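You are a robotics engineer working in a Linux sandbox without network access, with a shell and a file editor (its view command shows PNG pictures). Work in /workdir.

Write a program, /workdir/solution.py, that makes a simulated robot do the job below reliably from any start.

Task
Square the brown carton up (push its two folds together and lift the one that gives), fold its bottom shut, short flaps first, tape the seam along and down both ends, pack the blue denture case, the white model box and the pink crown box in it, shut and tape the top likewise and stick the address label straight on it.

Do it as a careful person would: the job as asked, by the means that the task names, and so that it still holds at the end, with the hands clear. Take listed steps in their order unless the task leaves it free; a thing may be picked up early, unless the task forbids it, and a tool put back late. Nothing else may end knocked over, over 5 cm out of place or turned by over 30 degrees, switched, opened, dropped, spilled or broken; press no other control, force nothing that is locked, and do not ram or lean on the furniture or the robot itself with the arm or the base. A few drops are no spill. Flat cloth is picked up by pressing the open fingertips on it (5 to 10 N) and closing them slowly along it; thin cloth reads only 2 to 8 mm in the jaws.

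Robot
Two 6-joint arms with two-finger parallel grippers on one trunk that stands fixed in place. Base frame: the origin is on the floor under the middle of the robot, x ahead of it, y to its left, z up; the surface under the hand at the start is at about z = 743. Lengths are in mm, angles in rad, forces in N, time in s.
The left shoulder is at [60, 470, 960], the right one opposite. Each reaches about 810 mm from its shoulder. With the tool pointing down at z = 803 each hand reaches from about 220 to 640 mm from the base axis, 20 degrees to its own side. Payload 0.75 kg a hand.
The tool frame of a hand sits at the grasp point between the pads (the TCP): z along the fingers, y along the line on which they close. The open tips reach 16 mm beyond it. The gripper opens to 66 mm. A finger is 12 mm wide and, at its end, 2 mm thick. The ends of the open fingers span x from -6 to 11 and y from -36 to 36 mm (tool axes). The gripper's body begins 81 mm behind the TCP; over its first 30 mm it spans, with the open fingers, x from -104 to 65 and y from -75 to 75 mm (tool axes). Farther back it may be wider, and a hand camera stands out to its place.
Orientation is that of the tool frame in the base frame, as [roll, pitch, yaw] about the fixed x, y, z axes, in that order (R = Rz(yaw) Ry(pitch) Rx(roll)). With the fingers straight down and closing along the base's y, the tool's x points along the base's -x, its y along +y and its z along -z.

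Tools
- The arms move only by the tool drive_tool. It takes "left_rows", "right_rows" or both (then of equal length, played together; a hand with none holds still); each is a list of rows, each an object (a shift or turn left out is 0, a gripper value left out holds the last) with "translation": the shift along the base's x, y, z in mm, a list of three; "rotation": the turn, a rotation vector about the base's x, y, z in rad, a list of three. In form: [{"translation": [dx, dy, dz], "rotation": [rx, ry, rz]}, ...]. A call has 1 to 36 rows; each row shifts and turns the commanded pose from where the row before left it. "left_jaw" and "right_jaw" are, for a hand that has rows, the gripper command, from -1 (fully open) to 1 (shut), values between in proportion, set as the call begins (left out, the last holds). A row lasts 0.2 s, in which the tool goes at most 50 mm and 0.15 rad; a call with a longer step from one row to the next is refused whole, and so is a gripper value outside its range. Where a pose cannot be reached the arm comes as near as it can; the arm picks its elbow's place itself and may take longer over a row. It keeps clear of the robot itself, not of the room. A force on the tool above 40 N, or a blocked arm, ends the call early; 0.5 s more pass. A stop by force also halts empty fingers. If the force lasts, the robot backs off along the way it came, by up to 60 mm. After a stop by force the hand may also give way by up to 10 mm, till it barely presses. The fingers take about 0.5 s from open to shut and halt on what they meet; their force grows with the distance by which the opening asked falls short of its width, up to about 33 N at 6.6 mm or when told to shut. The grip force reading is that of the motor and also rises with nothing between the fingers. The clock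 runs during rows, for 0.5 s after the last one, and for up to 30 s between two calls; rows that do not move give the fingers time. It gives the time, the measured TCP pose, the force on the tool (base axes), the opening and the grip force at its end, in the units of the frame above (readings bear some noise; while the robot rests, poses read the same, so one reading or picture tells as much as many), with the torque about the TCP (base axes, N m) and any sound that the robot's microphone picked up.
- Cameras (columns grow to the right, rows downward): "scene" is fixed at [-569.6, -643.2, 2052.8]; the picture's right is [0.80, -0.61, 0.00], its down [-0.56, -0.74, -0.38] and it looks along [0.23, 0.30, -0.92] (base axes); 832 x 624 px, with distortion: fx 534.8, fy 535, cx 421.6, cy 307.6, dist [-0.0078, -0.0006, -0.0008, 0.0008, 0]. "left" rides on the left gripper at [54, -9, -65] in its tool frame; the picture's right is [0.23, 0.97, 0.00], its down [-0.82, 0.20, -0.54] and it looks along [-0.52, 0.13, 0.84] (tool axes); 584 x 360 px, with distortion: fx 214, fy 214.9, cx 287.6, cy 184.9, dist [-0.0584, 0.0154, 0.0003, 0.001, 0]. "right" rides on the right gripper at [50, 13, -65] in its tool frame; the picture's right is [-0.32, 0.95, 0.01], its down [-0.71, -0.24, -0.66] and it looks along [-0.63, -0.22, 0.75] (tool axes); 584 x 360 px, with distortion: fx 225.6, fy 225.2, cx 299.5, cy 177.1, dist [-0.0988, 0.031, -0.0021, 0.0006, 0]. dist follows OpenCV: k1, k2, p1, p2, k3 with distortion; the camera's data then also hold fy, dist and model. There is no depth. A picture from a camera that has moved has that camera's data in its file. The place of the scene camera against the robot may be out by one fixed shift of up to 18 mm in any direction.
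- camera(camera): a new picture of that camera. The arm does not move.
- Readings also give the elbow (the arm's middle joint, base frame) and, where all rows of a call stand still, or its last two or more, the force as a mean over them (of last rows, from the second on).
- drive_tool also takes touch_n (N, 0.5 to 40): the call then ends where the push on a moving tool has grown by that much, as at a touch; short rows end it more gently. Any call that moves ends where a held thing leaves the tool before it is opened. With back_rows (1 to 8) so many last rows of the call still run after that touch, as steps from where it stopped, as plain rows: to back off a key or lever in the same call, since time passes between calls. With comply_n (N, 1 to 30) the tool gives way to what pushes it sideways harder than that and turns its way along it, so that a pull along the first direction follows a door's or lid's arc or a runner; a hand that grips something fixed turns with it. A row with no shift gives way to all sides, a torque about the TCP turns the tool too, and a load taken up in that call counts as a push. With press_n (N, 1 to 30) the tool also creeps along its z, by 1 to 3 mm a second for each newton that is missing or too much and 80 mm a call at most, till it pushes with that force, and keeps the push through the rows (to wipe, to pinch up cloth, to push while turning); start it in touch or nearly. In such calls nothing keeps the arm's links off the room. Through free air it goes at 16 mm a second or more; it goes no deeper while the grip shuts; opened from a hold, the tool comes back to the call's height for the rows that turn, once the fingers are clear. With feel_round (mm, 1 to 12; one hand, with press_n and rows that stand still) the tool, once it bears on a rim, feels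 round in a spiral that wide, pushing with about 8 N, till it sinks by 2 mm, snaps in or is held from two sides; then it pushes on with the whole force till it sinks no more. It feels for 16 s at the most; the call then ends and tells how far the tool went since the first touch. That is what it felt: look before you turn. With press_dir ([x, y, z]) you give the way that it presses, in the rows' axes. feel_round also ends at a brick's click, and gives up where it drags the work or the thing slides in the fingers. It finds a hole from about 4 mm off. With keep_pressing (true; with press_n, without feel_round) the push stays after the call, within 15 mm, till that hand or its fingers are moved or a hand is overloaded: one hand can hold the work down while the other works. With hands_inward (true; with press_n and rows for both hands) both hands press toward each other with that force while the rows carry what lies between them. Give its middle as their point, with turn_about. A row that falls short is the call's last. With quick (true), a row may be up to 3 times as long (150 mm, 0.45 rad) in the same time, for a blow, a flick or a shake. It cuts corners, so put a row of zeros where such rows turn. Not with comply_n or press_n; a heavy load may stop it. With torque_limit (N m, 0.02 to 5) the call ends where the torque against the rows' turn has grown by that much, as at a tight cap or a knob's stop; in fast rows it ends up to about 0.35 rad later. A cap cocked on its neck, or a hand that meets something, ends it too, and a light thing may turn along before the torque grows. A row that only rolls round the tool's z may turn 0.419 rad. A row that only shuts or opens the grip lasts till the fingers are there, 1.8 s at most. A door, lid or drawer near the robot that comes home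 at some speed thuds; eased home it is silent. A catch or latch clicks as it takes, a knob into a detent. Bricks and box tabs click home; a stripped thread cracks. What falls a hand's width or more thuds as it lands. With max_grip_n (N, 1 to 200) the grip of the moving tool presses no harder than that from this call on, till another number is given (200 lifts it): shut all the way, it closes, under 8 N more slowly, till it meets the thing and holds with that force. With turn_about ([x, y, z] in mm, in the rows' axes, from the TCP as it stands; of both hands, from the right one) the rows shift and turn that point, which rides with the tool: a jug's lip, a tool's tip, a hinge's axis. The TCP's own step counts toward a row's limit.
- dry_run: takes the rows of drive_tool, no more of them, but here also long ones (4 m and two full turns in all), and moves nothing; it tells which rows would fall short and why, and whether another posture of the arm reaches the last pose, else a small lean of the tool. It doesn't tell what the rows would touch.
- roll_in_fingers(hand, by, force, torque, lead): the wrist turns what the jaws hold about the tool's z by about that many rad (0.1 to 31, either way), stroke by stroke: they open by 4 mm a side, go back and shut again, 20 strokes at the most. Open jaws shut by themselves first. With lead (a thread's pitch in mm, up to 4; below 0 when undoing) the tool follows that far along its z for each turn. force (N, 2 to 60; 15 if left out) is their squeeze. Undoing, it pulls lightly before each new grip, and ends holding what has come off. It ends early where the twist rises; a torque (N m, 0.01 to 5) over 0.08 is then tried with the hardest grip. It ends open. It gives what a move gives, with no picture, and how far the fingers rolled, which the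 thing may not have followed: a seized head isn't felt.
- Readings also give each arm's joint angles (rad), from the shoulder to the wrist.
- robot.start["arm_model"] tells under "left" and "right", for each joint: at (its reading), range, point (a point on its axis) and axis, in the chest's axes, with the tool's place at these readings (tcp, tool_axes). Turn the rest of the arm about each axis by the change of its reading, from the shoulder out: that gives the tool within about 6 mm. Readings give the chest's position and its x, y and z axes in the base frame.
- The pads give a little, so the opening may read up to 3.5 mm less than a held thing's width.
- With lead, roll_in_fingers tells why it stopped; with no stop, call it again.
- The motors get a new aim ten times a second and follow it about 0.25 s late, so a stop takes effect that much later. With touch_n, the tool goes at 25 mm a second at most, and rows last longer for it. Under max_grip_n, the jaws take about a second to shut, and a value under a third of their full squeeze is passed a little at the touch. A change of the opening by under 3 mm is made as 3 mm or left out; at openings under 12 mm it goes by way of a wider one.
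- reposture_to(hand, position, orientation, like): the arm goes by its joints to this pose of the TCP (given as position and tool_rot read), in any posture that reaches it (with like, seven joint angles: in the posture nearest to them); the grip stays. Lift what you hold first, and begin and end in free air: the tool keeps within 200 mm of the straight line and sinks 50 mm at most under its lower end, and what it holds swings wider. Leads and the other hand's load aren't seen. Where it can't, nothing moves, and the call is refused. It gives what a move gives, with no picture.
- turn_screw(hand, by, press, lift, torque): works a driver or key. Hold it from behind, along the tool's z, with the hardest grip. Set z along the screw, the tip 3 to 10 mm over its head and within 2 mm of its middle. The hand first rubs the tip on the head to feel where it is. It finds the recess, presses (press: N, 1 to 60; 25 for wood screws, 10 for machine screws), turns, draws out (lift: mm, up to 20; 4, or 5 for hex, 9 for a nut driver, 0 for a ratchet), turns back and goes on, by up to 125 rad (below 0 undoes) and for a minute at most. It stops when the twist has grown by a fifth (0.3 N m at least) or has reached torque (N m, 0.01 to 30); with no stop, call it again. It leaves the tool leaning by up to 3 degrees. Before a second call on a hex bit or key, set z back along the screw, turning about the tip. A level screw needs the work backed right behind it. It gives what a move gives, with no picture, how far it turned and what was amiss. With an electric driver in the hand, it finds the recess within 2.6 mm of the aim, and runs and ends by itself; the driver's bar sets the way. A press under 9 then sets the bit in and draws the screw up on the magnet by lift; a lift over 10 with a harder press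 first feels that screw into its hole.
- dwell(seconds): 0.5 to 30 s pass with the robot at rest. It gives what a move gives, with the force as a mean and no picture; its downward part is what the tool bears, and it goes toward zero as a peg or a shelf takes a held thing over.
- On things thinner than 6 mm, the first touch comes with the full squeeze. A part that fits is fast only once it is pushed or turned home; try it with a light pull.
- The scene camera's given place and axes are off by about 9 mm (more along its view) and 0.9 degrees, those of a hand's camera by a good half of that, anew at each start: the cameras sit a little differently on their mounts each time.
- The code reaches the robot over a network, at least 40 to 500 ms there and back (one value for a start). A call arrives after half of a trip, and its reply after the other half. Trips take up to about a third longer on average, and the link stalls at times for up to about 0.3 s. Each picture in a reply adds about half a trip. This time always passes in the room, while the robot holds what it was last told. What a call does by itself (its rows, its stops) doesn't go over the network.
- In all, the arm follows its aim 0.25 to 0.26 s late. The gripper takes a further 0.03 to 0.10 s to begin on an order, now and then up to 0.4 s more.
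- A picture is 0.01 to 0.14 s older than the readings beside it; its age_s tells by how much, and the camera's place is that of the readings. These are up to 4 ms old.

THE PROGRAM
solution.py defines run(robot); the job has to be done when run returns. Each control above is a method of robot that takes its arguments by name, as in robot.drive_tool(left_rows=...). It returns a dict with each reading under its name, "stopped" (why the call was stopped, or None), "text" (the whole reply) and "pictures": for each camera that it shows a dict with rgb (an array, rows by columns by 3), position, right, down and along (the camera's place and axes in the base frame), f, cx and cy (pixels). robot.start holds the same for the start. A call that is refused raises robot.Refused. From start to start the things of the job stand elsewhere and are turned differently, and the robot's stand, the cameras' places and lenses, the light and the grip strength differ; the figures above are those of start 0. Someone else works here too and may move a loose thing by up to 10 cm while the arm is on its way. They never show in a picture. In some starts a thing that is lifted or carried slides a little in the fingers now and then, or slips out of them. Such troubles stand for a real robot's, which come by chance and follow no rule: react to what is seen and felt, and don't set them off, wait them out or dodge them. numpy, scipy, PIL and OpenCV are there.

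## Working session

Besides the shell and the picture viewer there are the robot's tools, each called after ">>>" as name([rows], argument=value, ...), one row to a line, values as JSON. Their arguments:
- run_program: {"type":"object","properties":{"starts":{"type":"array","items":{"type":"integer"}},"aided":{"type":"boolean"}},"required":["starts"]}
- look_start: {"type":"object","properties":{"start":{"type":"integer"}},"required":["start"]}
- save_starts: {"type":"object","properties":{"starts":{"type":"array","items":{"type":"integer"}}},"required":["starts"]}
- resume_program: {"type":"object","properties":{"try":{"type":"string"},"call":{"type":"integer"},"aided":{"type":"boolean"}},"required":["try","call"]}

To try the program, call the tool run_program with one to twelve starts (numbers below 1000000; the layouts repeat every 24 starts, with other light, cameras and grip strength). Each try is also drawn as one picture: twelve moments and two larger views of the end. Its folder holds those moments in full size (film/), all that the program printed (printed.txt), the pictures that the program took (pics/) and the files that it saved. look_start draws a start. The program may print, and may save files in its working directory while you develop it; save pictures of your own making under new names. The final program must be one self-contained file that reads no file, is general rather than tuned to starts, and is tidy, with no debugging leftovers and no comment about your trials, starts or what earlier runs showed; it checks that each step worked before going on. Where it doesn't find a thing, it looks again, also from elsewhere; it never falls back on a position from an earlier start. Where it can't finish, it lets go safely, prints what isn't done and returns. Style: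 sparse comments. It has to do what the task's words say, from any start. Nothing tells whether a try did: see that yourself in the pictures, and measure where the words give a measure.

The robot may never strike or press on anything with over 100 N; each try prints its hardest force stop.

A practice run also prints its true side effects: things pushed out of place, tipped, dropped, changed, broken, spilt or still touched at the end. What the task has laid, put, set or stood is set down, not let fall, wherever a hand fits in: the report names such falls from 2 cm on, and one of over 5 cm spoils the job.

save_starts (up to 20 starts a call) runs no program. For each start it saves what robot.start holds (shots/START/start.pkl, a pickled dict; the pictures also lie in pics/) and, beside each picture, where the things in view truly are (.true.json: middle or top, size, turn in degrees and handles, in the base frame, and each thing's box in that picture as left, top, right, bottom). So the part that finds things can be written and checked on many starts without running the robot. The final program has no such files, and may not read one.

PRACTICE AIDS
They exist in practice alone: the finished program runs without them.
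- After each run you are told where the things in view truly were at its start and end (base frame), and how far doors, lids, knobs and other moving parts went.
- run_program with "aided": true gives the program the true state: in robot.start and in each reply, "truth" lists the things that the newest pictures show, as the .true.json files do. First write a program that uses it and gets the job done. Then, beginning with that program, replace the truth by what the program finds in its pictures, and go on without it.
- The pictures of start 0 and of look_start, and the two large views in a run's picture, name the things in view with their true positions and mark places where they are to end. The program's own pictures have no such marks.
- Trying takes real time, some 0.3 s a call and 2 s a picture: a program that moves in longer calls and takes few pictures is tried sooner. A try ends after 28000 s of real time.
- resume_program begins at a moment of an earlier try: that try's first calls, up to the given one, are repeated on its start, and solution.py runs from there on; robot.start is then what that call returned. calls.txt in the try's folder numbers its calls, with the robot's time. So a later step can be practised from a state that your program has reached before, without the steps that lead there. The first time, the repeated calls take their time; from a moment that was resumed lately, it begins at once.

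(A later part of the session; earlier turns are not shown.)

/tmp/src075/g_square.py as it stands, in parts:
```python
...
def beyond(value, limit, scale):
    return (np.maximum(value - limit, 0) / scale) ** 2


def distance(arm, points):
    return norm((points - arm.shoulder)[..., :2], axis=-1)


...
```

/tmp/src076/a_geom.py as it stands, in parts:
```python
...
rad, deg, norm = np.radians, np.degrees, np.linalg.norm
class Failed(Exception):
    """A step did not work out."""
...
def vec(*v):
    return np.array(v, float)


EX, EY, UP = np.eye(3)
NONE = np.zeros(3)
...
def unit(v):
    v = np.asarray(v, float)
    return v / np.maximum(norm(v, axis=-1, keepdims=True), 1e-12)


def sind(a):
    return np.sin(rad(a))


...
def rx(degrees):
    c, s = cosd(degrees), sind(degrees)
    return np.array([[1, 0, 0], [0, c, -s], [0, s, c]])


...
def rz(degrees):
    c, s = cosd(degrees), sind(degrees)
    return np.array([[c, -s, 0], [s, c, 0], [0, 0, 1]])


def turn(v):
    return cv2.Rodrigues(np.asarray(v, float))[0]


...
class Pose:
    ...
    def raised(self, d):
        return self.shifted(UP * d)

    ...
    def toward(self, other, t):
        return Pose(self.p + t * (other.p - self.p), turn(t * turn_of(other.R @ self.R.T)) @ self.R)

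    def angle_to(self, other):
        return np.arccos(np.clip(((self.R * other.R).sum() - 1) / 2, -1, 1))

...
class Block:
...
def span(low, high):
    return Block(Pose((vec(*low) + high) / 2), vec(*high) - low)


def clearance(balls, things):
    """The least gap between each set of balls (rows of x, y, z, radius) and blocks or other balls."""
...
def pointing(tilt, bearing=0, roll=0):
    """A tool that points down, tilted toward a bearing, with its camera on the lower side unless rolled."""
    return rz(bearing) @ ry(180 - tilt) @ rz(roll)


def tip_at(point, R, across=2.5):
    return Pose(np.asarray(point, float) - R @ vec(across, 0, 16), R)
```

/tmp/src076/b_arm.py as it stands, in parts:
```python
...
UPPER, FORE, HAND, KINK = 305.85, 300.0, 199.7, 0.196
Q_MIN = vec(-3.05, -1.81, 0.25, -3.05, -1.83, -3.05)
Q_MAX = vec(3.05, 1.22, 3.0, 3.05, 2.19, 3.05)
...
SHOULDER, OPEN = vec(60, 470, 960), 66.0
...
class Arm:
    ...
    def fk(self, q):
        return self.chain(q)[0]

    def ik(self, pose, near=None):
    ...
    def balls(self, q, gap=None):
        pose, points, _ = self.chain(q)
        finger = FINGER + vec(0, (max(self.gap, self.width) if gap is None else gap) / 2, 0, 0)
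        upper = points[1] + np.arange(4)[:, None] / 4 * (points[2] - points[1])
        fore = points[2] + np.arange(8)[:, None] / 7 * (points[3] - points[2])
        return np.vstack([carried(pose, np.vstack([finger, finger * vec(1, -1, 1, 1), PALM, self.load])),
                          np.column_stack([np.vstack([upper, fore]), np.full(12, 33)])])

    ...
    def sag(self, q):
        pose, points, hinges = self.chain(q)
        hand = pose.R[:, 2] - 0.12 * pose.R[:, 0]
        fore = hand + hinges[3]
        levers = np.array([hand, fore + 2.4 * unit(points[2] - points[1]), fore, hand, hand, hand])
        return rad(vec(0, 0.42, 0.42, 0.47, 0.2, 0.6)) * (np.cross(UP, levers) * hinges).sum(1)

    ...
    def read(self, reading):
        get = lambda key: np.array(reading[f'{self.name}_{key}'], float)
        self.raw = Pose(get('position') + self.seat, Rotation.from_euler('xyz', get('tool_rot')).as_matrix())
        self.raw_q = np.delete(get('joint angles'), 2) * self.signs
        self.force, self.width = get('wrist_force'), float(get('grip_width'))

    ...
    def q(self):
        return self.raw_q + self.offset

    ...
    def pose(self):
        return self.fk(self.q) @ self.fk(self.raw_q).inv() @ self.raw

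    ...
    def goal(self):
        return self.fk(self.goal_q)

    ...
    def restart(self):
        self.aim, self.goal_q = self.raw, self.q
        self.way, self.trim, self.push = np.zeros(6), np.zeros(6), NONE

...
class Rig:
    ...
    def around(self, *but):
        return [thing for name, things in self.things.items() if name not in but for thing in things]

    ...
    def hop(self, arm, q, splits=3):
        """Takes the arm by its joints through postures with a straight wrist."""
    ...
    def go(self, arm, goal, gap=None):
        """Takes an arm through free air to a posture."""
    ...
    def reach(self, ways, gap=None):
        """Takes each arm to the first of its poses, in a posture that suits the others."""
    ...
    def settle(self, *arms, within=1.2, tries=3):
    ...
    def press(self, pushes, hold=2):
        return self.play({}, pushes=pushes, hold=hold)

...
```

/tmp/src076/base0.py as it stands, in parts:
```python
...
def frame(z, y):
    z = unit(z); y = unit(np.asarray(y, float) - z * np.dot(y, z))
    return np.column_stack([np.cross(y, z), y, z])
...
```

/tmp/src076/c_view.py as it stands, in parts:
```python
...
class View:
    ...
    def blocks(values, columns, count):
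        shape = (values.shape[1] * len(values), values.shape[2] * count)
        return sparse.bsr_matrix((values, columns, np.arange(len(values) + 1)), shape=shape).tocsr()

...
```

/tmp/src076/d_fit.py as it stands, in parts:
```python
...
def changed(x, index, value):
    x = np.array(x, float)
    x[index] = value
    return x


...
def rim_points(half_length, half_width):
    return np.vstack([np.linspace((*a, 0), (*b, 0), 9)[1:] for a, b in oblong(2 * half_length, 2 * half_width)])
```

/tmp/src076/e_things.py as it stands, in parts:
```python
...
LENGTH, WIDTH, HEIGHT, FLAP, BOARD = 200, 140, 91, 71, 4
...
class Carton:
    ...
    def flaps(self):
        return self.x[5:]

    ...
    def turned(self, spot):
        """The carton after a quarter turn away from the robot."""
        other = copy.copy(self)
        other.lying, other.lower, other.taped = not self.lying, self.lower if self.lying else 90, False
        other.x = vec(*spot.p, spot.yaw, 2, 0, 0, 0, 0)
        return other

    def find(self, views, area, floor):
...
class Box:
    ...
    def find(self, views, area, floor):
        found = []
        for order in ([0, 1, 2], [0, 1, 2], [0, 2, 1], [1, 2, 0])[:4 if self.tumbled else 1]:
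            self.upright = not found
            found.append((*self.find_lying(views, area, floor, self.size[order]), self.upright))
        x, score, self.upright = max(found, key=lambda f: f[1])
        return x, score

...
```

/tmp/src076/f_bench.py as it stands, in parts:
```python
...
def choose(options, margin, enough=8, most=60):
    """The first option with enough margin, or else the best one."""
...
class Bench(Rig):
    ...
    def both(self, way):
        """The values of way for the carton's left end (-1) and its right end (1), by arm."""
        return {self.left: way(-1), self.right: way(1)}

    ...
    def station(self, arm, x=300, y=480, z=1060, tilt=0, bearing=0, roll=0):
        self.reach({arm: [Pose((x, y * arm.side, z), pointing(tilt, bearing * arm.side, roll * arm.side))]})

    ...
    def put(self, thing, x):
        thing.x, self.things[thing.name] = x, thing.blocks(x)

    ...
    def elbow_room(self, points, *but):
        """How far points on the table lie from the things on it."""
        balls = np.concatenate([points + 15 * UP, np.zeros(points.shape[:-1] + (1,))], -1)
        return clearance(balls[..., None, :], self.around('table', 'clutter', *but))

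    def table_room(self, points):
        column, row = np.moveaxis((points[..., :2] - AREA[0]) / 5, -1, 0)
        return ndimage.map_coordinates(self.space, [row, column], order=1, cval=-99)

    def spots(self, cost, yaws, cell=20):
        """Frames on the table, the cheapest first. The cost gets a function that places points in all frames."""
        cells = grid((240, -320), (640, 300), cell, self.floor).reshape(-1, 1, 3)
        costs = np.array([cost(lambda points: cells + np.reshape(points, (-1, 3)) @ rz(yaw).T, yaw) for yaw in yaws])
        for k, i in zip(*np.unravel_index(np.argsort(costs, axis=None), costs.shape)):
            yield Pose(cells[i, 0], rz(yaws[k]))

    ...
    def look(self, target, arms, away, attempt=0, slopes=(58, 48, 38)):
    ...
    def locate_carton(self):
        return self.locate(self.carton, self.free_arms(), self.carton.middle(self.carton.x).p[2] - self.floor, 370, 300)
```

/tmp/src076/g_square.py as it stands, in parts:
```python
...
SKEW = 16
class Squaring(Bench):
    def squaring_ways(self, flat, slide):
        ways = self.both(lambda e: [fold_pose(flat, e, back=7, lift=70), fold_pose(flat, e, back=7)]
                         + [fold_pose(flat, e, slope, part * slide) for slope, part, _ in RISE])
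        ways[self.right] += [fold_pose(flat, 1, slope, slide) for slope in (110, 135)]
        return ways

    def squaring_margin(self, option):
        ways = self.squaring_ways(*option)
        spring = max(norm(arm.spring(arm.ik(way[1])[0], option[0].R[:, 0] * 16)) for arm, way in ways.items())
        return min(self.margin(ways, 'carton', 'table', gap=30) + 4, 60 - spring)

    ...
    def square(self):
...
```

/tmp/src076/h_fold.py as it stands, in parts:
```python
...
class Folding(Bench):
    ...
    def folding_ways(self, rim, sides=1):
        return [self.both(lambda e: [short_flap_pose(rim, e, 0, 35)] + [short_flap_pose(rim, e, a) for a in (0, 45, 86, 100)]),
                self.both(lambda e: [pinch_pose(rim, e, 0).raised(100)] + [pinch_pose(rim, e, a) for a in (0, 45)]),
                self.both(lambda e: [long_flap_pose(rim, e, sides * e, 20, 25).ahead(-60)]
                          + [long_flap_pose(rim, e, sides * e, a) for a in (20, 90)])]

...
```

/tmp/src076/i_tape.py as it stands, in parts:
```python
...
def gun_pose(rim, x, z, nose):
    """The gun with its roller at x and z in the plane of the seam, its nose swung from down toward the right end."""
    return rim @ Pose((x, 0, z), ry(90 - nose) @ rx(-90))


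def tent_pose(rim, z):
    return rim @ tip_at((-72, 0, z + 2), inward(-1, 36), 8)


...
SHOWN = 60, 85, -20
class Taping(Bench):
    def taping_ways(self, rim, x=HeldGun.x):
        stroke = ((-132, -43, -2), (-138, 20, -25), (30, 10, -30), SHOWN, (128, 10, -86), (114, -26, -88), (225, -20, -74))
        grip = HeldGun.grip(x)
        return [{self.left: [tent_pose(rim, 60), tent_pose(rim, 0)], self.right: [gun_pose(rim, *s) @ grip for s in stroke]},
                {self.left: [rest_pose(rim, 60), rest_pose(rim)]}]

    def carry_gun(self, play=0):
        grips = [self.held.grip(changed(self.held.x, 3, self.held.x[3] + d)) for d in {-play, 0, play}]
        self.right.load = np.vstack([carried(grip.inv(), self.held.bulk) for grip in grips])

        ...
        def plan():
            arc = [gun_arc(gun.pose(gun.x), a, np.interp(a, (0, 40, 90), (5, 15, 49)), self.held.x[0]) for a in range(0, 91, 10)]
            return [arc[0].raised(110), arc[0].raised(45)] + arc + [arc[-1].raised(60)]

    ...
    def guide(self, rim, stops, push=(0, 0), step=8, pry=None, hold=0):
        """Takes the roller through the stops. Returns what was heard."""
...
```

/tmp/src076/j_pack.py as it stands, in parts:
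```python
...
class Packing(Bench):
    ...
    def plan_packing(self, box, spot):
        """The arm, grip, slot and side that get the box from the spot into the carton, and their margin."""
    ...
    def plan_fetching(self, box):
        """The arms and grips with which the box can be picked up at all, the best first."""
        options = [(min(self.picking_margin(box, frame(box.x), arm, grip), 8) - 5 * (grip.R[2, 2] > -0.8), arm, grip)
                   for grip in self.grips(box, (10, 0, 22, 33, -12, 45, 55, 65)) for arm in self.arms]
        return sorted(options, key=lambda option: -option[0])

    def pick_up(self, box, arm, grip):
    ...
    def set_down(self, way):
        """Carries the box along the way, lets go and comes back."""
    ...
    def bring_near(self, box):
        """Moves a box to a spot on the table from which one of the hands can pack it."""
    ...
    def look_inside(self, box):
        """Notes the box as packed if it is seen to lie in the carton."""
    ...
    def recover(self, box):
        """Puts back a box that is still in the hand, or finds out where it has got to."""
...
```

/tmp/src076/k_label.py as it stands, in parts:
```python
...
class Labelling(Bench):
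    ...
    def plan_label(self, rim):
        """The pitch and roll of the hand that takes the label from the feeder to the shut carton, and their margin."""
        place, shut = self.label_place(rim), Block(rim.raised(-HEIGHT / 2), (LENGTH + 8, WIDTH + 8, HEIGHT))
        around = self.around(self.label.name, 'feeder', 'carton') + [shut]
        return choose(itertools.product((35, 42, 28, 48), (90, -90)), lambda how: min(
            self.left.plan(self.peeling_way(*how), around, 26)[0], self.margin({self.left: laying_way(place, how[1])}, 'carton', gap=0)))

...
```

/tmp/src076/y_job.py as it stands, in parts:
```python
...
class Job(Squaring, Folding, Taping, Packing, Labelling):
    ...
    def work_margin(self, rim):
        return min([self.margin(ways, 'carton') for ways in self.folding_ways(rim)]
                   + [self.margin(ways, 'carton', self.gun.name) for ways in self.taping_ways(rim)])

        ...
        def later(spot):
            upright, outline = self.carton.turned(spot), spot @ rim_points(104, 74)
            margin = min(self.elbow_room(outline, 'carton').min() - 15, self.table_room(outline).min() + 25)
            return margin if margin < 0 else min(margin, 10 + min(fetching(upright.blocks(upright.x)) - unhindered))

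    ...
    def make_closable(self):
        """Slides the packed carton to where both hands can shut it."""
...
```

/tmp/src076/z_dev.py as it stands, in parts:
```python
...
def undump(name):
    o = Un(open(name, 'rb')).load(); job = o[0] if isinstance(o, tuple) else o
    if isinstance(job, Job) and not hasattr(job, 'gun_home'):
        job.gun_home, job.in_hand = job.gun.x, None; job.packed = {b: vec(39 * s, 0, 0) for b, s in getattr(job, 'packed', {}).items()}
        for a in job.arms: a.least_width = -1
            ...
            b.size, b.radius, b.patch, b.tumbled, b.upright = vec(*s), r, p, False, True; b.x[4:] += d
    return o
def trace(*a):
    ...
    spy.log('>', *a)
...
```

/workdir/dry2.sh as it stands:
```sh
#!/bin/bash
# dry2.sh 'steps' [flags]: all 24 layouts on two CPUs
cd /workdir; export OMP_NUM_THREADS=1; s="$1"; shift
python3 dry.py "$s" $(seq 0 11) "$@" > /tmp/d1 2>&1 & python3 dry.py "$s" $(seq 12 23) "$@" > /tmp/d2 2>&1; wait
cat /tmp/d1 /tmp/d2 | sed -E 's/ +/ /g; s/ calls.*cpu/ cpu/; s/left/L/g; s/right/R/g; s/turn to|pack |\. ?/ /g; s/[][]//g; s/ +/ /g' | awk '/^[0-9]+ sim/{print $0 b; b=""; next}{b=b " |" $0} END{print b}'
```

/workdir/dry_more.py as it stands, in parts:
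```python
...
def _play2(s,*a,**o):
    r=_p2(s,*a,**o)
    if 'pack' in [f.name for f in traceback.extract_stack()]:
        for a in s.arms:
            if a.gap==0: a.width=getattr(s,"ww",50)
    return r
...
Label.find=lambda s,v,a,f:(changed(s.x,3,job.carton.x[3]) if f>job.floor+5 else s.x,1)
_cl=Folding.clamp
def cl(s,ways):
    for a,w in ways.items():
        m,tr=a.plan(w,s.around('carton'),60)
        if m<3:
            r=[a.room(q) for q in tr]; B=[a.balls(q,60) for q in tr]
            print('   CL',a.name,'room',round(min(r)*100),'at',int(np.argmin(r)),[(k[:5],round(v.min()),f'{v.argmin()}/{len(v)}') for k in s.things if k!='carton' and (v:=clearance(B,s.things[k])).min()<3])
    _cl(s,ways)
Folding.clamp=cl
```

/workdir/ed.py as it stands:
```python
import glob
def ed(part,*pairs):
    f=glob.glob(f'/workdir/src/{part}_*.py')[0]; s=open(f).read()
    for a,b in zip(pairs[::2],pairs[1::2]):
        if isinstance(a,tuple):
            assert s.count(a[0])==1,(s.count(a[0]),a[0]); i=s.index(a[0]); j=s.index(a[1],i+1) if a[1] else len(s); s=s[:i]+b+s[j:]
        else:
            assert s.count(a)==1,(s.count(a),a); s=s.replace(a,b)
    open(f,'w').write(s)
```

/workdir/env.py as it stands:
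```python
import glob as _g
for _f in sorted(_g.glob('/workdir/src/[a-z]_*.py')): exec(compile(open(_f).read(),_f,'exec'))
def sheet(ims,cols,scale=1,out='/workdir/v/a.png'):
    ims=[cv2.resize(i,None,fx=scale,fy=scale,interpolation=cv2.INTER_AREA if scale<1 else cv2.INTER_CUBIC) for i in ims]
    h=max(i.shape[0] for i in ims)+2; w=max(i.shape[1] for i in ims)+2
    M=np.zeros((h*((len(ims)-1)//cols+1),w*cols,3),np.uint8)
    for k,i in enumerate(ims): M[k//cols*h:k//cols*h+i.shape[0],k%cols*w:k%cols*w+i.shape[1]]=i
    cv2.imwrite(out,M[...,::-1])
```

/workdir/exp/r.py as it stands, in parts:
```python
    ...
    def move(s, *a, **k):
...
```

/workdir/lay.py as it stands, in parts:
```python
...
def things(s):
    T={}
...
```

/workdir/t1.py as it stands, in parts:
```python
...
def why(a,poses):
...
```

```bash
cd /workdir && export OMP_NUM_THREADS=1 && git mv 2>/dev/null; mv src/k_label.py src/l_label.py; mv src/j_pack.py src/k_pack.py; mv src/i_tape.py src/j_tape.py; mv src/h_fold.py src/i_fold.py; mv src/g_square.py src/h_square.py
cat > src/g_turn.py <<'E'
# ---------------------------------------------------------------- turning and sliding the carton

def inward(end, tilt, swing=0):
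    """A tool that comes from one end of the carton and, if swung, from the robot's side."""
    return pointing(tilt, 90 + end * (90 - swing))


def clamp_pose(middle, end, grip, out=0, steeper=0):
    """Both fingertips against an end wall. They bear a load only if they meet it nearly head-on."""
    y, z, roll, tilt = grip
    return middle @ tip_at((end * (105 + out), y, z), rx(roll) @ inward(end, 90 - tilt - steeper), 3)


def clamping_way(stages, end, grip):
    return ([clamp_pose(stages[0], end, grip, 22, 16).raised(60), clamp_pose(stages[0], end, grip, 13, 4)]
            + [clamp_pose(stage, end, grip) for stage in stages]
            + [clamp_pose(stages[-1], end, grip, 15, 6), clamp_pose(stages[-1], end, grip, 32, 18).raised(90)])


def turning_grips(carton):
    place = (-44, 8) if not carton.lying else (-26, 43) if carton.lower else (-12, 44)
    return [(*place, roll, 12) for roll in ((74, 66, 82, 58, 90, 48) if carton.lying and carton.lower else (45, 60, 33))]


CLAMP = 36
YAWS = range(-94, -60, 6)


class Turning(Bench):
    def room_cost(self, placed, yaw, border=35, flaps=0):
        outline = placed(rim_points(104, 74 + flaps / 2) - EY * flaps / 2)
        return (((yaw + 79) / 15) ** 2 + beyond(-self.table_room(placed(rim_points(104, 74))).min(1), -border, 8)
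                + beyond(-self.elbow_room(outline, 'carton').min(1), -45, 12))

    def work_spots(self, **room):
        return self.spots(lambda placed, yaw: self.room_cost(placed, yaw, **room)
                          + beyond(distance(self.left, placed(NONE)[:, 0]), 640, 60)
                          + beyond(distance(self.right, placed(NONE)[:, 0]), 490, 35), YAWS)

    def clamping_ways(self, stages, grips):
        found = self.both(lambda e: choose((clamping_way(stages, e, grip) for grip in grips),
                                           lambda way: self.margin({self.arms[e > 0]: way}, 'carton', gap=CLAMP)))
        return {arm: way for arm, (way, _) in found.items()}, min(margin for _, margin in found.values())

    def lifting_margin(self, spot):
        middle = spot.raised(self.carton.middle(np.zeros(5)).p[2])
        return self.clamping_ways([middle, middle.raised(55)], turning_grips(self.carton))[1]

    def plan_turn(self, carton, spot):
        grips = turning_grips(carton)
        near, far = HEIGHT / 2 + FLAP * (carton.flaps[NEAR] < 45), HEIGHT / 2 + FLAP * (not carton.lower)
        bulk = span((0, -74, -far - 1), (0, 74, near + 1)).corners @ rx(90 * carton.lying).T
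        start = frame(carton.x) @ Pose(EX * sind(carton.x[4]) * grips[0][carton.lying])
        stages = [start.raised(carton.middle(carton.x).p[2] - self.floor)]
        for t, lift in [(0, 12), (0, 55)] + [(t, 55) for t in np.linspace(0, 1, 7)[1:]] + [(1, 12), (1, 0)]:
            stage = start.toward(spot, t) @ Pose(R=rx(-90 * t))
            stages.append(stage.raised(lift - (bulk @ stage.R[2]).min()))
        return self.clamping_ways(stages, grips)

    def plan_slide(self, spot):
        top = WIDTH if self.carton.lying else self.carton.rim.p[2] - self.floor
        start = frame(self.carton.x) @ Pose(EX * sind(self.carton.x[4]) * 50 * self.carton.lying)
        stages = [start.toward(spot, t) for t in np.linspace(0, 1, 10)] + [spot]
        return self.clamping_ways(stages, [(0, top - 21, 0, tilt) for tilt in (12, 22, 33, 48)])

    def clamp(self, ways, gap):
        self.reach(ways, gap)
        self.move({arm: way[1] for arm, way in ways.items()})
        self.settle(*self.arms, within=2)
        self.move({arm: way[2] for arm, way in ways.items()}, 5)
        for first, last in ((2, 2), (3, 5), (6, 8), (9, 11), (12, 12)):
            squeeze = 6.5 * unit(ways[self.right][last].p - ways[self.left][last].p)
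            self.move({arm: way[first:last + 1] for arm, way in ways.items()}, 6 if first == last else 15, hold=2 * (first == last),
                      pushes=self.both(lambda e: -e * squeeze))
        self.press(self.both(lambda e: NONE))
        self.move({arm: way[13:] for arm, way in ways.items()}, 15)

    def turn_over(self, spots, later, gap):
        """Takes the carton between both hands and gives it a quarter turn away from the robot. Tells whether it turned."""
        spot, margin = choose(spots, lambda s: m - 50 if (m := later(s)) < 0 else min(m, self.plan_turn(self.carton, s)[1]))
        trace('turn to', spot.p[:2], round(spot.yaw), round(margin))
        outcomes = self.carton.turned(spot), self.carton
        self.attempt(lambda: self.clamp(self.plan_turn(self.carton, spot)[0], gap))
        self.things['carton'] += outcomes[0].blocks(outcomes[0].x)
        views = self.look(outcomes[0].middle(outcomes[0].x).p, self.arms, 370)
        self.carton, _ = choose(outcomes, lambda carton: carton.find(views, None, self.floor)[1], 0.5)
        self.locate_carton()
        return self.carton is outcomes[0]

    def slide_for(self, margin, levels):
        """Slides the carton to a better spot while its margin for the next step is too small."""
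        for enough in levels:
            here = margin(frame(self.carton.x))
            if here >= enough:
                return
            spot, better = choose(self.work_spots(border=15), lambda s: min(margin(s), 4 * self.plan_slide(s)[1]), enough + 6)
            trace('turn to', 'slide', spot.p[:2], round(spot.yaw), round(here), round(better))
            if better < here + 3:
                return
            if self.attempt(lambda: self.clamp(self.plan_slide(spot)[0], 56)):
                self.put(self.carton, changed(self.carton.x, range(4), (*spot.p, spot.yaw)))
            self.locate_carton()


E
python3 - <<'E'
from ed import ed
ed('i',('# ------','def short_flap_pose'),'# ---------------------------------------------------------------- folding\n\n',
 ('    def plan_turn','    def folding_ways'),'')
ed('h',('def inward','def fold_pose'),'','class Squaring(Bench)','class Squaring(Turning)',
 ('    def squaring_margin','    def squaring_cost'),'''    def squaring_margin(self, option):
        (flat, slide), ways = option, self.squaring_ways(*option)
        spring = max(norm(arm.spring(arm.ik(way[1])[0], flat.R[:, 0] * 16)) for arm, way in ways.items())
        margin = min(self.margin(ways, 'carton', 'table', gap=30) + 4, 60 - spring)
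        return margin if margin < 4 else min(margin, max(self.lifting_margin(flat @ Pose(EX * (slide - 55))) + 4, 4))

''','for s in (120, 80, 40)','for s in (120, 80, 40, 15)','for s in (120, 60)','for s in (100, 30)')
ed('y','YAWS = range(-94, -60, 6)\n\n\n','',('    def room_cost','    def packing_spots'),'',
 ('    def turn(','    def stand_on_top'),'''    def turn(self, spots, later):
        for gap in (CLAMP, 26, 46, CLAMP):
            if self.carton.x[4] > SKEW and self.carton.lying:
                self.square()
            self.slide_for(self.lifting_margin, (0, -5))
            if self.turn_over(spots(), later, gap):
                return
        raise Failed('the carton does not turn over')

''',('    def make_closable','    def finish'),'''    def make_closable(self):
        """Slides the packed carton to where both hands can shut and label it."""
        self.slide_for(lambda spot: min(self.work_margin(spot.raised(HEIGHT + 2)), 2 * self.plan_label(spot.raised(HEIGHT + 2))[1]),
                       (10, 3, 0))

    def keep_in_reach(self):
        self.slide_for(lambda spot: self.work_margin(spot.raised(self.carton.rim.p[2] - self.floor)), (0, -3))

''',"('tape the bottom', job.tape)","('tape the bottom', job.keep_in_reach, job.tape)","('tape the top', job.tape)","('tape the top', job.keep_in_reach, job.tape)")
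ed('b','-1.81, 0.25,','-1.81, 0.33,',
 ("        self.restart()\n        self.aim = self.fk","    def unload"),"        self.restart(adrift=True)\n\n",
 ('        """The least distance of a joint','    def balls'),'''        """The least distance of a joint from its limit, of the arm from full stretch, or of the hand from the forearm."""
        folded = max(1.85 - abs(q[4]), np.cos(q[5]) * np.sign(q[4]) + 0.5)
        stretched = 0.76 * (q[2] - KINK) * abs(q[2] - KINK) - 0.05
        return min(np.delete(q - self.offset - Q_MIN, 2).min(), (Q_MAX - q + self.offset).min(), stretched, folded)

''',
 ('    def restart','        self.way, self.trim'),'''    def restart(self, adrift=False):
        """Takes the arm's place as its goal. While it is adrift, the robot's commanded pose is only a guess."""
        self.aim = self.fk(self.raw_q - self.sag(self.q)) if adrift else self.raw
        self.goal_q, self.adrift = self.q, adrift
''','(180, 600, 838)','(187, 600, 845)',
 ("        self.stopped = reply['stopped'] or","        self.heard +="),'''        short = [arm for arm in moved if f'{arm.name} hand out of reach' in reply['text']]
        self.stopped = reply['stopped'] or ('out of reach' if short else None)
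''',("        if self.stopped:\n            for arm in moved","        for arm in self.arms:\n            if arm.width"),'''        for arm in moved if reply['stopped'] else short:
            arm.restart(adrift=not reply['stopped'])
''','"""Takes the arm by its joints through postures with a straight wrist."""','"""Takes the arm to a posture by its joints, which also works with a straight wrist or elbow."""',
 '        arm.aim = aim\n','        arm.aim, arm.adrift = aim, False\n',
 "            for straight, group in itertools.groupby(zip(track, track[1:]), lambda s: min(abs(s[0][4]), abs(s[1][4])) < 0.2):",
 "            for straight, group in itertools.groupby(zip(track, track[1:]), lambda s: any(abs(q[4]) < 0.2 or q[2] < 0.28 for q in s)):",
 "            if norm(arm.pose.p - arm.fk(goal).p) < 25 and","            if not self.stopped and (arm.adrift or norm(arm.lag) > 15):\n                self.hop(arm, goal, 0)\n            if norm(arm.pose.p - arm.fk(goal).p) < 25 and",
 "    def play(self",'''    def obstacles(self, arm):
        other = self.other(arm)
        return self.around() + [other.balls(other.q) * (1, 1, 1, 1.6)]

    def play(self''',"things = self.around() + [self.other(arm).balls(self.other(arm).q)]","things = self.obstacles(arm)")
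ed('f',"            others = self.around() + [self.other(arm).balls(self.other(arm).q)]\n","            others = self.obstacles(arm)\n")
ed('k',('''        self.station(self.other(arm))
        self.pick_up(box, arm, grip)
        self.locate_carton()''','        self.set_down(self.packing_way'),'''        self.locate_carton()
        self.station(self.other(arm))
        self.pick_up(box, arm, grip)
''')
ed('j',('def tent_pose','def rest_pose'),'''def tent_pose(rim, z):
    tilt = np.interp(norm((rim @ (-72, 0, 0) - SHOULDER)[:2]), (630, 720), (36, 54))
    return rim @ tip_at((-72, 0, z + 2), inward(-1, tilt), 8)


''',
 ('        self.carry_gun(12)\n','    def swing_gun'),'''        self.carry_gun(12)
        self.station(self.left, y=350)

    def present_gun(self):
        """Holds the gun upright over the carton, or as near to it as the arm reaches. Returns the rim moved under it."""
        right, rim, grip = self.right, self.carton.rim, self.held.grip(self.held.x)
        shown = lambda place: gun_pose(place, *SHOWN) @ grip
        place, _ = choose((rim @ Pose((d, -d, 0)) for d in range(0, 121, 15)), lambda place: right.plan([shown(place)])[0])
        if norm(shown(place).p - right.goal.p) < 260 and shown(place).angle_to(right.goal) < 0.9:
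            self.guide(place, [SHOWN], step=25)
        else:
            self.go(right, right.plan([shown(place)] + self.taping_ways(rim)[0][right])[1][0])
        return place

''',
 ('        self.guide(self.carton.rim, [SHOWN], step=25)\n        views = []','            if attempt:'),'''        place, views = self.present_gun(), []
        for attempt in range(3):
            views += self.look(place @ (40, 0, 135), [self.left], 370, attempt, (24, 16, 34))
''','                    self.guide(self.carton.rim, [SHOWN], step=25)\n','                    self.present_gun()\n',
 ('        loose = self.held.x[4]\n',"                trace('stick'"),'''        loose = self.held.x[4]
        for harder, y in ((1, 0), (1.2, 0), (1.15, 9), (1.15, -9)):
            line = rim @ Pose(EY * y)
            taken = 'rip' in self.guide(line, [clear], pry=loose) and harder > 1
            self.settle(self.right, within=2)
            if 'rip' in self.guide(line, [touching], vec(*push) * harder, 6, pry * harder, 4) or taken:
''','.mean() > 0.15','.mean() > 0.28')
E
sed -i 's/Folding.clamp/Turning.clamp/; s/def cl(s,ways):/def cl(s,ways,gap):/; s/_cl(s,ways)/_cl(s,ways,gap)/; s/,60)/,gap)/g' dry_more.py
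echo "survey square stand_on_top fold_flaps keep_in_reach tape lay_on_side stand_upright pack make_closable fold_flaps keep_in_reach tape stick_label" > ALL
./dry2.sh "$(cut -d' ' -f2- ALL) finish" | cut -c1-420
```

```text
 |Traceback (most recent call last): | File "/workdir/dry py", line 33, in <module> | for step in sys argv1 split(): eval('job '+step+'()'*('(' not in step)) | ~~~~^^^^^^^^^^^^^^^^^^^^^^^^^^^^^^^^^^^^ | File "<string>", line 1, in <module> | File "/workdir/src/h_square py", line 117, in square | self locate_carton() | ~~~~~~~~~~~~~~~~~~^^ | File "/workdir/src/f_bench py", line 173, in locate_carton | return self loca
```

```bash
cd /workdir && export OMP_NUM_THREADS=1 && ls src && tail -3 /tmp/d1
```

```text
a_geom.py
b_arm.py
base0.py
c_view.py
d_fit.py
e_things.py
f_bench.py
g_turn.py
h_square.py
i_fold.py
j_tape.py
k_pack.py
l_label.py
y_job.py
z_dev.py
    if not self.stopped and (arm.adrift or norm(arm.lag) > 15):
                             ^^^^^^^^^^
AttributeError: 'Arm' object has no attribute 'adrift'
```

```bash
cd /workdir && export OMP_NUM_THREADS=1 && python3 - <<'E'
from ed import ed
ed('z','    return o\ndef trace',"    if isinstance(job, Job):\n        for a in job.arms: a.__dict__.setdefault('adrift', False)\n    return o\ndef trace")
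E
./dry2.sh "$(cut -d' ' -f2- ALL) finish" | sed -E 's/\| label[^|]*//; s/sim.* cpu//' | cut -c1-330
```

```text
0  7 1 | 360 -180 -88 3 | 360 -180 -82 17 | 380 -200 -82 9 | slide 360 -100 -82 0 17 
1  6 0 | 340 -120 -88 8 | 360 -160 -88 12 | 380 -200 -82 10 | slide 360 -100 -82 2 18 
2  8 4 | 400 -100 -76 13 | 380 -100 -76 9 | 380 -200 -82 10 | slide 380 -100 -76 -101 16 
3  15 5 | 380 -100 -76 10 | 360 -120 -94 2 | 360 -140 -94 7 | slide 360 -80 -82 -9 17 
4  9 2 | 440 -140 -82 8 | 420 -140 -82 8 | 400 -180 -94 10 | slide 420 -120 -82 -104 32 
5  7 4 | 420 -120 -82 10 | 420 -120 -88 13 | 420 -240 -82 10 | slide 420 -100 -76 -205 21 
6  17 3 | 320 -220 -88 -151 | L room 0 01 jump 0 22 wrist 0 95 -65 59 27 -12 67 26 'attempt:164', 'fold_short_flaps:39' | L room 0 00 jump 0 30 wrist 0 72 -64 58 26 -12 68 25 'attempt:164', 'fold_short_flaps:42' | slide 300 -220 -94 -101 2 | slide 320 -80 -88 -2 10 | 360 -240 -88 10 | 400 -240 -82 9 | slide 360 -140 -88 -127 8 
7  15 1 | 380 -120 -82 9 | 400 -160 -76 7 | 320 -160 -94 4 | slide 380 -100 -82 -29 31 
8  14 9 | 400 -80 -76 10 | 400 -100 -70 2 | CL R room 2 at 16  | 400 0 -94 5 | slide 380 -120 -88 -136 16 
9  8 5 | 400 -120 -82 18 | 380 -120 -88 13 | 360 -180 -94 10 | slide 380 -100 -82 4 31 
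10  6 0 | 420 -120 -82 14 | 380 -100 -76 9 | 400 0 -82 10 | slide 420 -80 -76 -340 18 
11  11 3 | 320 -180 -82 10 | 340 -200 -88 7 | 400 -240 -82 10 | slide 320 -140 -82 -125 5 
12  11 4 | 380 -160 -88 8 | 360 -220 -82 6 | 380 -220 -70 8 | slide 360 -180 -82 -267 18 
13  8 6 | 360 -100 -76 12 | 380 -120 -82 8 | 320 -140 -82 9 | slide 360 -100 -82 -1 17 
14  9 9 | 400 -120 -82 16 | 360 -140 -82 10 | 340 -140 -82 10 | slide 380 -80 -82 0 16 
15  6 0 | 380 -100 -76 14 | 360 -60 -88 11 | 400 20 -82 10 | slide 380 -100 -76 -339 16 
16  7 0 | 380 -180 -82 9 | 400 -200 -82 8 | 380 -220 -82 9 | slide 360 -80 -82 -117 18 
17  9 4 | 380 -140 -82 18 | 380 -140 -88 9 | 360 -180 -70 9 | slide 400 -120 -82 -223 16 
18  5 7 | 340 -100 -82 15 | 360 -80 -76 10 | 300 -60 -94 10 | slide 360 -100 -82 -339 17 
19  8 0 | 400 -80 -76 8 | 380 -120 -76 13 | 400 -220 -82 10 | slide 380 -100 -76 -118 17 
20  7 9 | 380 -160 -82 15 | 380 -180 -82 9 | 380 -200 -82 10 | slide 380 -100 -82 2 24 
21  8 2 | 380 -100 -82 9 | 380 -60 -94 6 | 380 0 -94 9 | slide 380 -100 -76 -134 16 
22  12 7 | 400 -80 -76 13 | 360 -40 -94 4 | 400 20 -70 -4 | CL L room 47 at 3 ('blue ', -4, '13/17'), ('white', -1, '13/17') | slide 360 -80 -82 -107 13 
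23  8 1 | 420 -120 -82 16 | 400 -120 -82 9 | 400 -220 -82 10 | slide 400 -80 -82 -120 17 
```

```bash
cd /workdir && export OMP_NUM_THREADS=1 && python3 - <<'E'
from ed import ed
ed('g','    def clamping_ways','''    def standing_room(self, *spots):
        outlines = np.array([spot @ rim_points(104, 74) for spot in spots])
        return min(self.elbow_room(outlines, 'carton').min(), self.table_room(outlines).min() + 25)

    def clamping_ways''',
"        return self.clamping_ways(stages, grips)\n","        ways, margin = self.clamping_ways(stages, grips)\n        return ways, min(margin, 2 * self.standing_room(spot) - 20)\n",
"        return self.clamping_ways(stages, [(0, top - 21, 0, tilt) for tilt in (12, 22, 33, 48)])\n",
"        ways, margin = self.clamping_ways(stages, [(0, top - 21, 0, tilt) for tilt in (12, 22, 33, 48)])\n        return ways, min(margin, self.standing_room(*stages) - min(self.standing_room(start) - 5, 3))\n")
ed('k',('    def bring_near','        options = self.plan_fetching(box)'),'''    def bring_near(self, box):
        packer = self.left if distance(self.left, self.carton.x[:3]) < 595 else self.right
        self.move_box(box, packer, self.things['carton'], lambda spot: self.plan_packing(box, spot)[1])

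    def move_box(self, box, taker, keep_off, later):
        """Moves a box to a free spot on the table, within the taker's reach and with a margin for what comes later."""
        def cost(placed, yaw):
            outline = placed(rim_points(*box.x[4:6] / 2))
            far = [distance(arm, placed(NONE)[:, 0]) for arm in (options[0][0], taker)]
            return (beyond(np.max(far, axis=0), 540, 50) + beyond(-self.table_room(outline).min(1), -15, 5)
                    + beyond(-self.elbow_room(outline, box.name).min(1), -25, 8) + norm(outline.mean(1) - box.x[:3], axis=1) / 1500
                    + beyond(-clearance(np.insert(placed(UP * 50), 3, 0, -1), keep_off), -110, 20))

''',"min(m, self.plan_packing(box, s)[1]), 8, 150)","min(m, later(s)), 8, 150)",
"            box.tumbled = True\n            self.look_inside(box)\n","            box.tumbled = True\n            if not self.carton.lying:\n                self.look_inside(box)\n")
ed('y','    def turn(','''    def clear_space(self):
        """Moves aside a box that leaves the carton no spot within easy reach of both hands."""
        margin = lambda spot: min(self.work_margin(spot.raised(HEIGHT + FLAP)), self.standing_room(spot) - 20)
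        for _ in range(3):
            if choose(self.work_spots(), margin, 15, 30)[1] >= 15:
                return
            boxes = {box.name: self.things.pop(box.name) for box in self.boxes}
            wanted = [Block(choose(self.work_spots(), margin, 15)[0], (LENGTH + 100, WIDTH, 200))]
            self.things.update(boxes)
            box = choose(sorted(self.boxes, key=lambda b: wanted[0].distance(b.x[:3])), lambda b: self.plan_fetching(b)[0][0], 4)[0]
            if not self.attempt(lambda: self.move_box(box, self.left, wanted, lambda spot: 10)):
                self.recover(box)

    def turn(''',"('square the carton up', job.square)","('square the carton up', job.clear_space, job.square)",
"""            upright, outline = self.carton.turned(spot), spot @ rim_points(104, 74)
            margin = min(self.elbow_room(outline, 'carton').min() - 15, self.table_room(outline).min() + 25)
""","""            upright, margin = self.carton.turned(spot), self.standing_room(spot) - 12
""")
E
sed -i 's/survey square/survey clear_space square/' ALL
./dry2.sh "clear_space square stand_on_top" -p | sed -E 's/\| label[^|]*//; s/sim.* cpu//' | cut -c1-250
```

```text
0  2 4 | 360 -180 -88 3
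1  2 1 | 340 -120 -88 8
2  2 0 | 400 -100 -76 13
3  1 8 | 380 -100 -76 10
4  10 7 | relay white L 10 465 155 10 | trouble the fingers have missed the white model box '<lambda>', 'move_box', 'pu', 'pick_up' | relay white L 10 465 155 10 | trouble the fingers have missed the white model box '<lambda>', 'move_box', 'pu', 'pic
5  12 7 | relay blue L 10 490 130 10 | trouble the fingers have missed the blue denture case '<lambda>', 'move_box', 'pu', 'pick_up' | relay blue L 10 490 130 10 | trouble the fingers have missed the blue denture case '<lambda>', 'move_box', 'pu', 'p
6  11 0 | relay blue R 10 265 -70 9 | trouble the fingers have missed the blue denture case '<lambda>', 'move_box', 'pu', 'pick_up' | relay blue R 10 265 -70 9 | trouble the fingers have missed the blue denture case '<lambda>', 'move_box', 'pu', 'pic
7  2 5 | 380 -120 -82 9
8  2 4 | 400 -80 -76 10
9  1 9 | 400 -120 -82 18
10  1 9 | 420 -120 -82 14
11  1 7 | 320 -180 -82 10
12  1 9 | 380 -160 -88 8
13  2 1 | 360 -100 -76 12
14  1 9 | 400 -120 -82 16
15  2 1 | 380 -100 -76 14
16  12 0 | relay pink L 0 515 130 10 | trouble the fingers have missed the pink crown box '<lambda>', 'move_box', 'pu', 'pick_up' | relay pink L 0 515 130 10 | trouble the fingers have missed the pink crown box '<lambda>', 'move_box', 'pu', 'pick_up'
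17  2 2 | 380 -140 -82 18
18  0 7 | 340 -100 -82 15
19  2 1 | 400 -80 -76 8
20  2 4 | 380 -160 -82 15
21  1 9 | 380 -100 -82 9
22  9 4 | relay white L 10 415 255 10 | trouble the fingers have missed the white model box '<lambda>', 'move_box', 'pu', 'pick_up' | relay white L 10 415 255 10 | trouble the fingers have missed the white model box '<lambda>', 'move_box', 'pu', 'pic
23  2 0 | 420 -120 -82 16
```

```bash
cd /workdir && export OMP_NUM_THREADS=1 && sed -i "s/if 'pack' in \[f.name for f in traceback.extract_stack()\]/if {'pack','move_box'} \& {f.name for f in traceback.extract_stack()}/" dry_more.py && cat > t2.py <<'E'
exec(open('env.py').read())
job=undump('data/j6.pkl'); job.things={k:job.things[k] for k in('table','stand')}
for h in (162,93):
  print('h',h,'cols x=280..460 step 30 for yaw -94 | -82 | -70')
  for y in range(0,-250,-30):
    print('%4d'%y,' | '.join(' '.join('%3d'%max(job.work_margin(Pose((x,y,job.floor+h),rz(yaw))),-9) for x in range(280,461,30)) for yaw in(-94,-82,-70)))
E
python3 t2.py
```

```text
h 162 cols x=280..460 step 30 for yaw -94 | -82 | -70
   0  -9  -9  -9  -9  -9  -9  -9 |  -9  -9  -9  -9  -9  -9  -9 |  -9  -9  -9  -9  -9  -9  -9
 -30  -9  -9  -9  -9  -9  -9  -9 |  -9  -9  -9  -9  -9  -9  -9 |  -9  -9  -9  -9  -9  -9  -9
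 -60  -9  -9  -9  -9  -9  -9  -9 |  -9  -9  -9  -9  -9  -9  -9 |  -9  -9  -9  -9   3  -9  -9
 -90  -9  -9  -9  -9  -9  -9  -9 |  13  11   6   0  -9  -9  -9 |  -9  -9  -9  -9  -9  -9  -9
-120  -9   2  -9  -9  -9  -9  -9 |   6  17  25  26  18   9  -9 |  -9  -9  -9  -9  -9   1  -9
-150   5  19  22  14   5  -9  -9 |   1  13  22  25  25  11  -9 |  -9  -9  -9  -9  -9  -9  -9
-180   5  19  18   2  -9  -9  -9 |  -9  11  15  11   3  -9  -9 |  -9  -9  -9  -9  -9  -9  -9
-210  17   6  -9  -9  -9  -9  -9 |  -9  -9  -9  -9  -9  -9  -9 |  -9  -9  -9  -9  -9  -9  -9
-240  -9  -9  -9  -9  -9  -9  -9 |  -9  -9  -9  -9  -9  -9  -9 |  -9  -9  -9  -9  -9  -9  -9
h 93 cols x=280..460 step 30 for yaw -94 | -82 | -70
   0  -9  -9  -9  -9  -9  -9  -9 |  -9  -9  -9  -9  -9  -9  -9 |  -9  -9  -9  -9  -9  -9  -9
 -30  -9  -9  -9  -9  -9  -9  -9 |  -9  -9  -9  -9  -9  -9  -9 |  -9  -9  -9  -9   7  -9  -9
 -60  -9  -9  -9  -9  -9  -9  -9 |  -9  -6  -2   2  -9  -9  -9 |  -9  -9  -9  -9  -9  -9  -9
 -90  -9  -9  -9  -9  -9  -9  -9 |  -9  -6  -2  18  22  12   2 |  -9  -9  -9  -9   1   9  -9
-120  -9  -9  -9  -9  -3  -9  -9 |  -9  -6  -2  20  26  30  24 |  -9  -9  -9  -9  -9   0  -9
-150  -9  -9  -9  -2   8   1  -9 |  -6  -6  -2  22  26  22   3 |  -9  -9  -9  -9  -9  -9  -9
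-180  -9  -9  -9   6  -9  -9  -9 |  -9  -6  -2  15  12  -9  -9 |  -9  -9  -9  -9  -9  -9  -9
-210  -6  -6   3  -9  -9  -9  -9 |  -9  -9  -9  -9  -9  -9  -9 |  -9  -9  -9  -9  -9  -9  -9
-240  -6  -9  -9  -9  -9  -9  -9 |  -9  -9  -9  -9  -9  -9  -9 |  -9  -9  -9  -9  -9  -9  -9
```

```bash
cd /workdir && export OMP_NUM_THREADS=1 && cat > t2.py <<'E'
exec(open('t1.py').read())
job=undump('data/j6.pkl'); job.things={k:job.things[k] for k in('table','stand')}
def parts(rim): return {n+a.name[0].upper():(a.plan(w,job.around())[0],a,w) for n,ways in zip('splth',job.folding_ways(rim)+job.taping_ways(rim)) for a,w in ways.items()}
def worst(rim): P=parts(rim); return '%-6s'%''.join(k for k in sorted(P,key=lambda k:P[k][0]) if P[k][0]<3)[:6]
for h in (162,93):
  print('h',h,'cols x=300..460 step 40 for yaw -94 | -82 | -70')
  for y in range(-20,-230,-40):
    print('%4d'%y,' | '.join(' '.join(worst(Pose((x,y,job.floor+h),rz(yaw))) for x in range(300,461,40)) for yaw in(-94,-82,-70)))
for x,y,yaw in ((380,-120,-70),(380,-90,-94),(380,-40,-82)):
    for k,(m,a,w) in parts(Pose((x,y,job.floor+162),rz(yaw))).items():
        if m<3: print(x,y,yaw,k,round(m)); why(a,w)
E
python3 t2.py
```

```text
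h 162 cols x=300..460 step 40 for yaw -94 | -82 | -70
 -20 tR     tR     tR     tR     tR     | tR     tR     tR     tR     tRlR   | pLsLtR tRpL   tRlR   lRtRpR lRtRpR
 -60 tR     tR     tR     tR     tR     | tR     tR     tR     tR     tRlR   | pLsL   sLpL   sL     lR     lRpRtR
-100 tR     tR     tR     tR     tR     |                      tR     tR     | pLsL   sL     sL     lR     lRpR  
-140                      tR     tRsLpL |                             sL     | sL     sL     sL     hLsL   lRhLpR
-180               sL     sLpL   pLsLtL |                      sLhL   sLhL   | sLhL   sLhL   sLhL   hLsR   hLsLlR
-220 sL     sL     sLpL   pLsLhL sLpLtL | hL     hLsL   hLsL   hLsL   sLhLpL | sLhL   sLhLsR hLsLsR hLsLsR hLsLsR
h 93 cols x=300..460 step 40 for yaw -94 | -82 | -70
 -20 tRhL   tR     tR     tR     tR     | tRhLpL tRhL   tR     tR     tRlR   | pLsLhL pLsLhL sL     lRtR   pRlRtR
 -60 tRhL   tR     tR     tR     tR     | hLpLtR hL     tR     tR     tR     | sLpLhL pLsLhL pL            lRpR  
-100 tRhL   tR     tR     tR     tR     | hLpLtR hL                          | pLsLhL pLsLhL pLsL          lR    
-140 tRhL   tR     tR            sLpLtR | hLpL   hL                          | pLsLhL pLsLhL sLpL   sL     hLlR  
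-180 tRhL   tR            sLpL   pLsL   | hLpLsL hL                   sLhL   | sLpLhL sLhLpL sLhL   sLhL   hLsL  
-220 hLtR   sL     sLpL   pLsL   pLsLtL | hLsLpL hL     hLsL   hLsLpL hLpLsL | sLhLpL sLhL   sLhL   sLhLsR hLsLsR
380 -120 -70 sL -227
   left room -0.74 at 5/6 [ -58.   30.   89. -210.  -17.  217.] first [-158.   52.  169.] last [-210.  -17.  217.] jump 1.36
   left room 0.60 at 4/6 [-59.  36.  70.  -8.  45.  15.] first [ 22. -52. -11.] last [-30.  17.  37.] jump 1.36
380 -90 -94 tR -109
   right room -0.09 at 0/19 [ 73.  59.  -2. -48. 101.  59.] first [-48. 101.  59.] last [ 82.  83. -65.] jump 1.19
   right room -1.96 at 16/19 [ -37.   18.  160.  286.  -88. -270.] first [ 132. -101. -121.] last [ 262.  -83. -245.] jump 1.19
380 -40 -82 tR -111
   right room -0.11 at 0/19 [ 76.  61.  -4. -44.  96.  53.] first [-44.  96.  53.] last [ 89.  77. -61.] jump 0.74
   right room -2.06 at 16/19 [ -18.   22.  143.  292.  -83. -258.] first [ 136.  -96. -127.] last [ 269.  -77. -241.] jump 0.74
```

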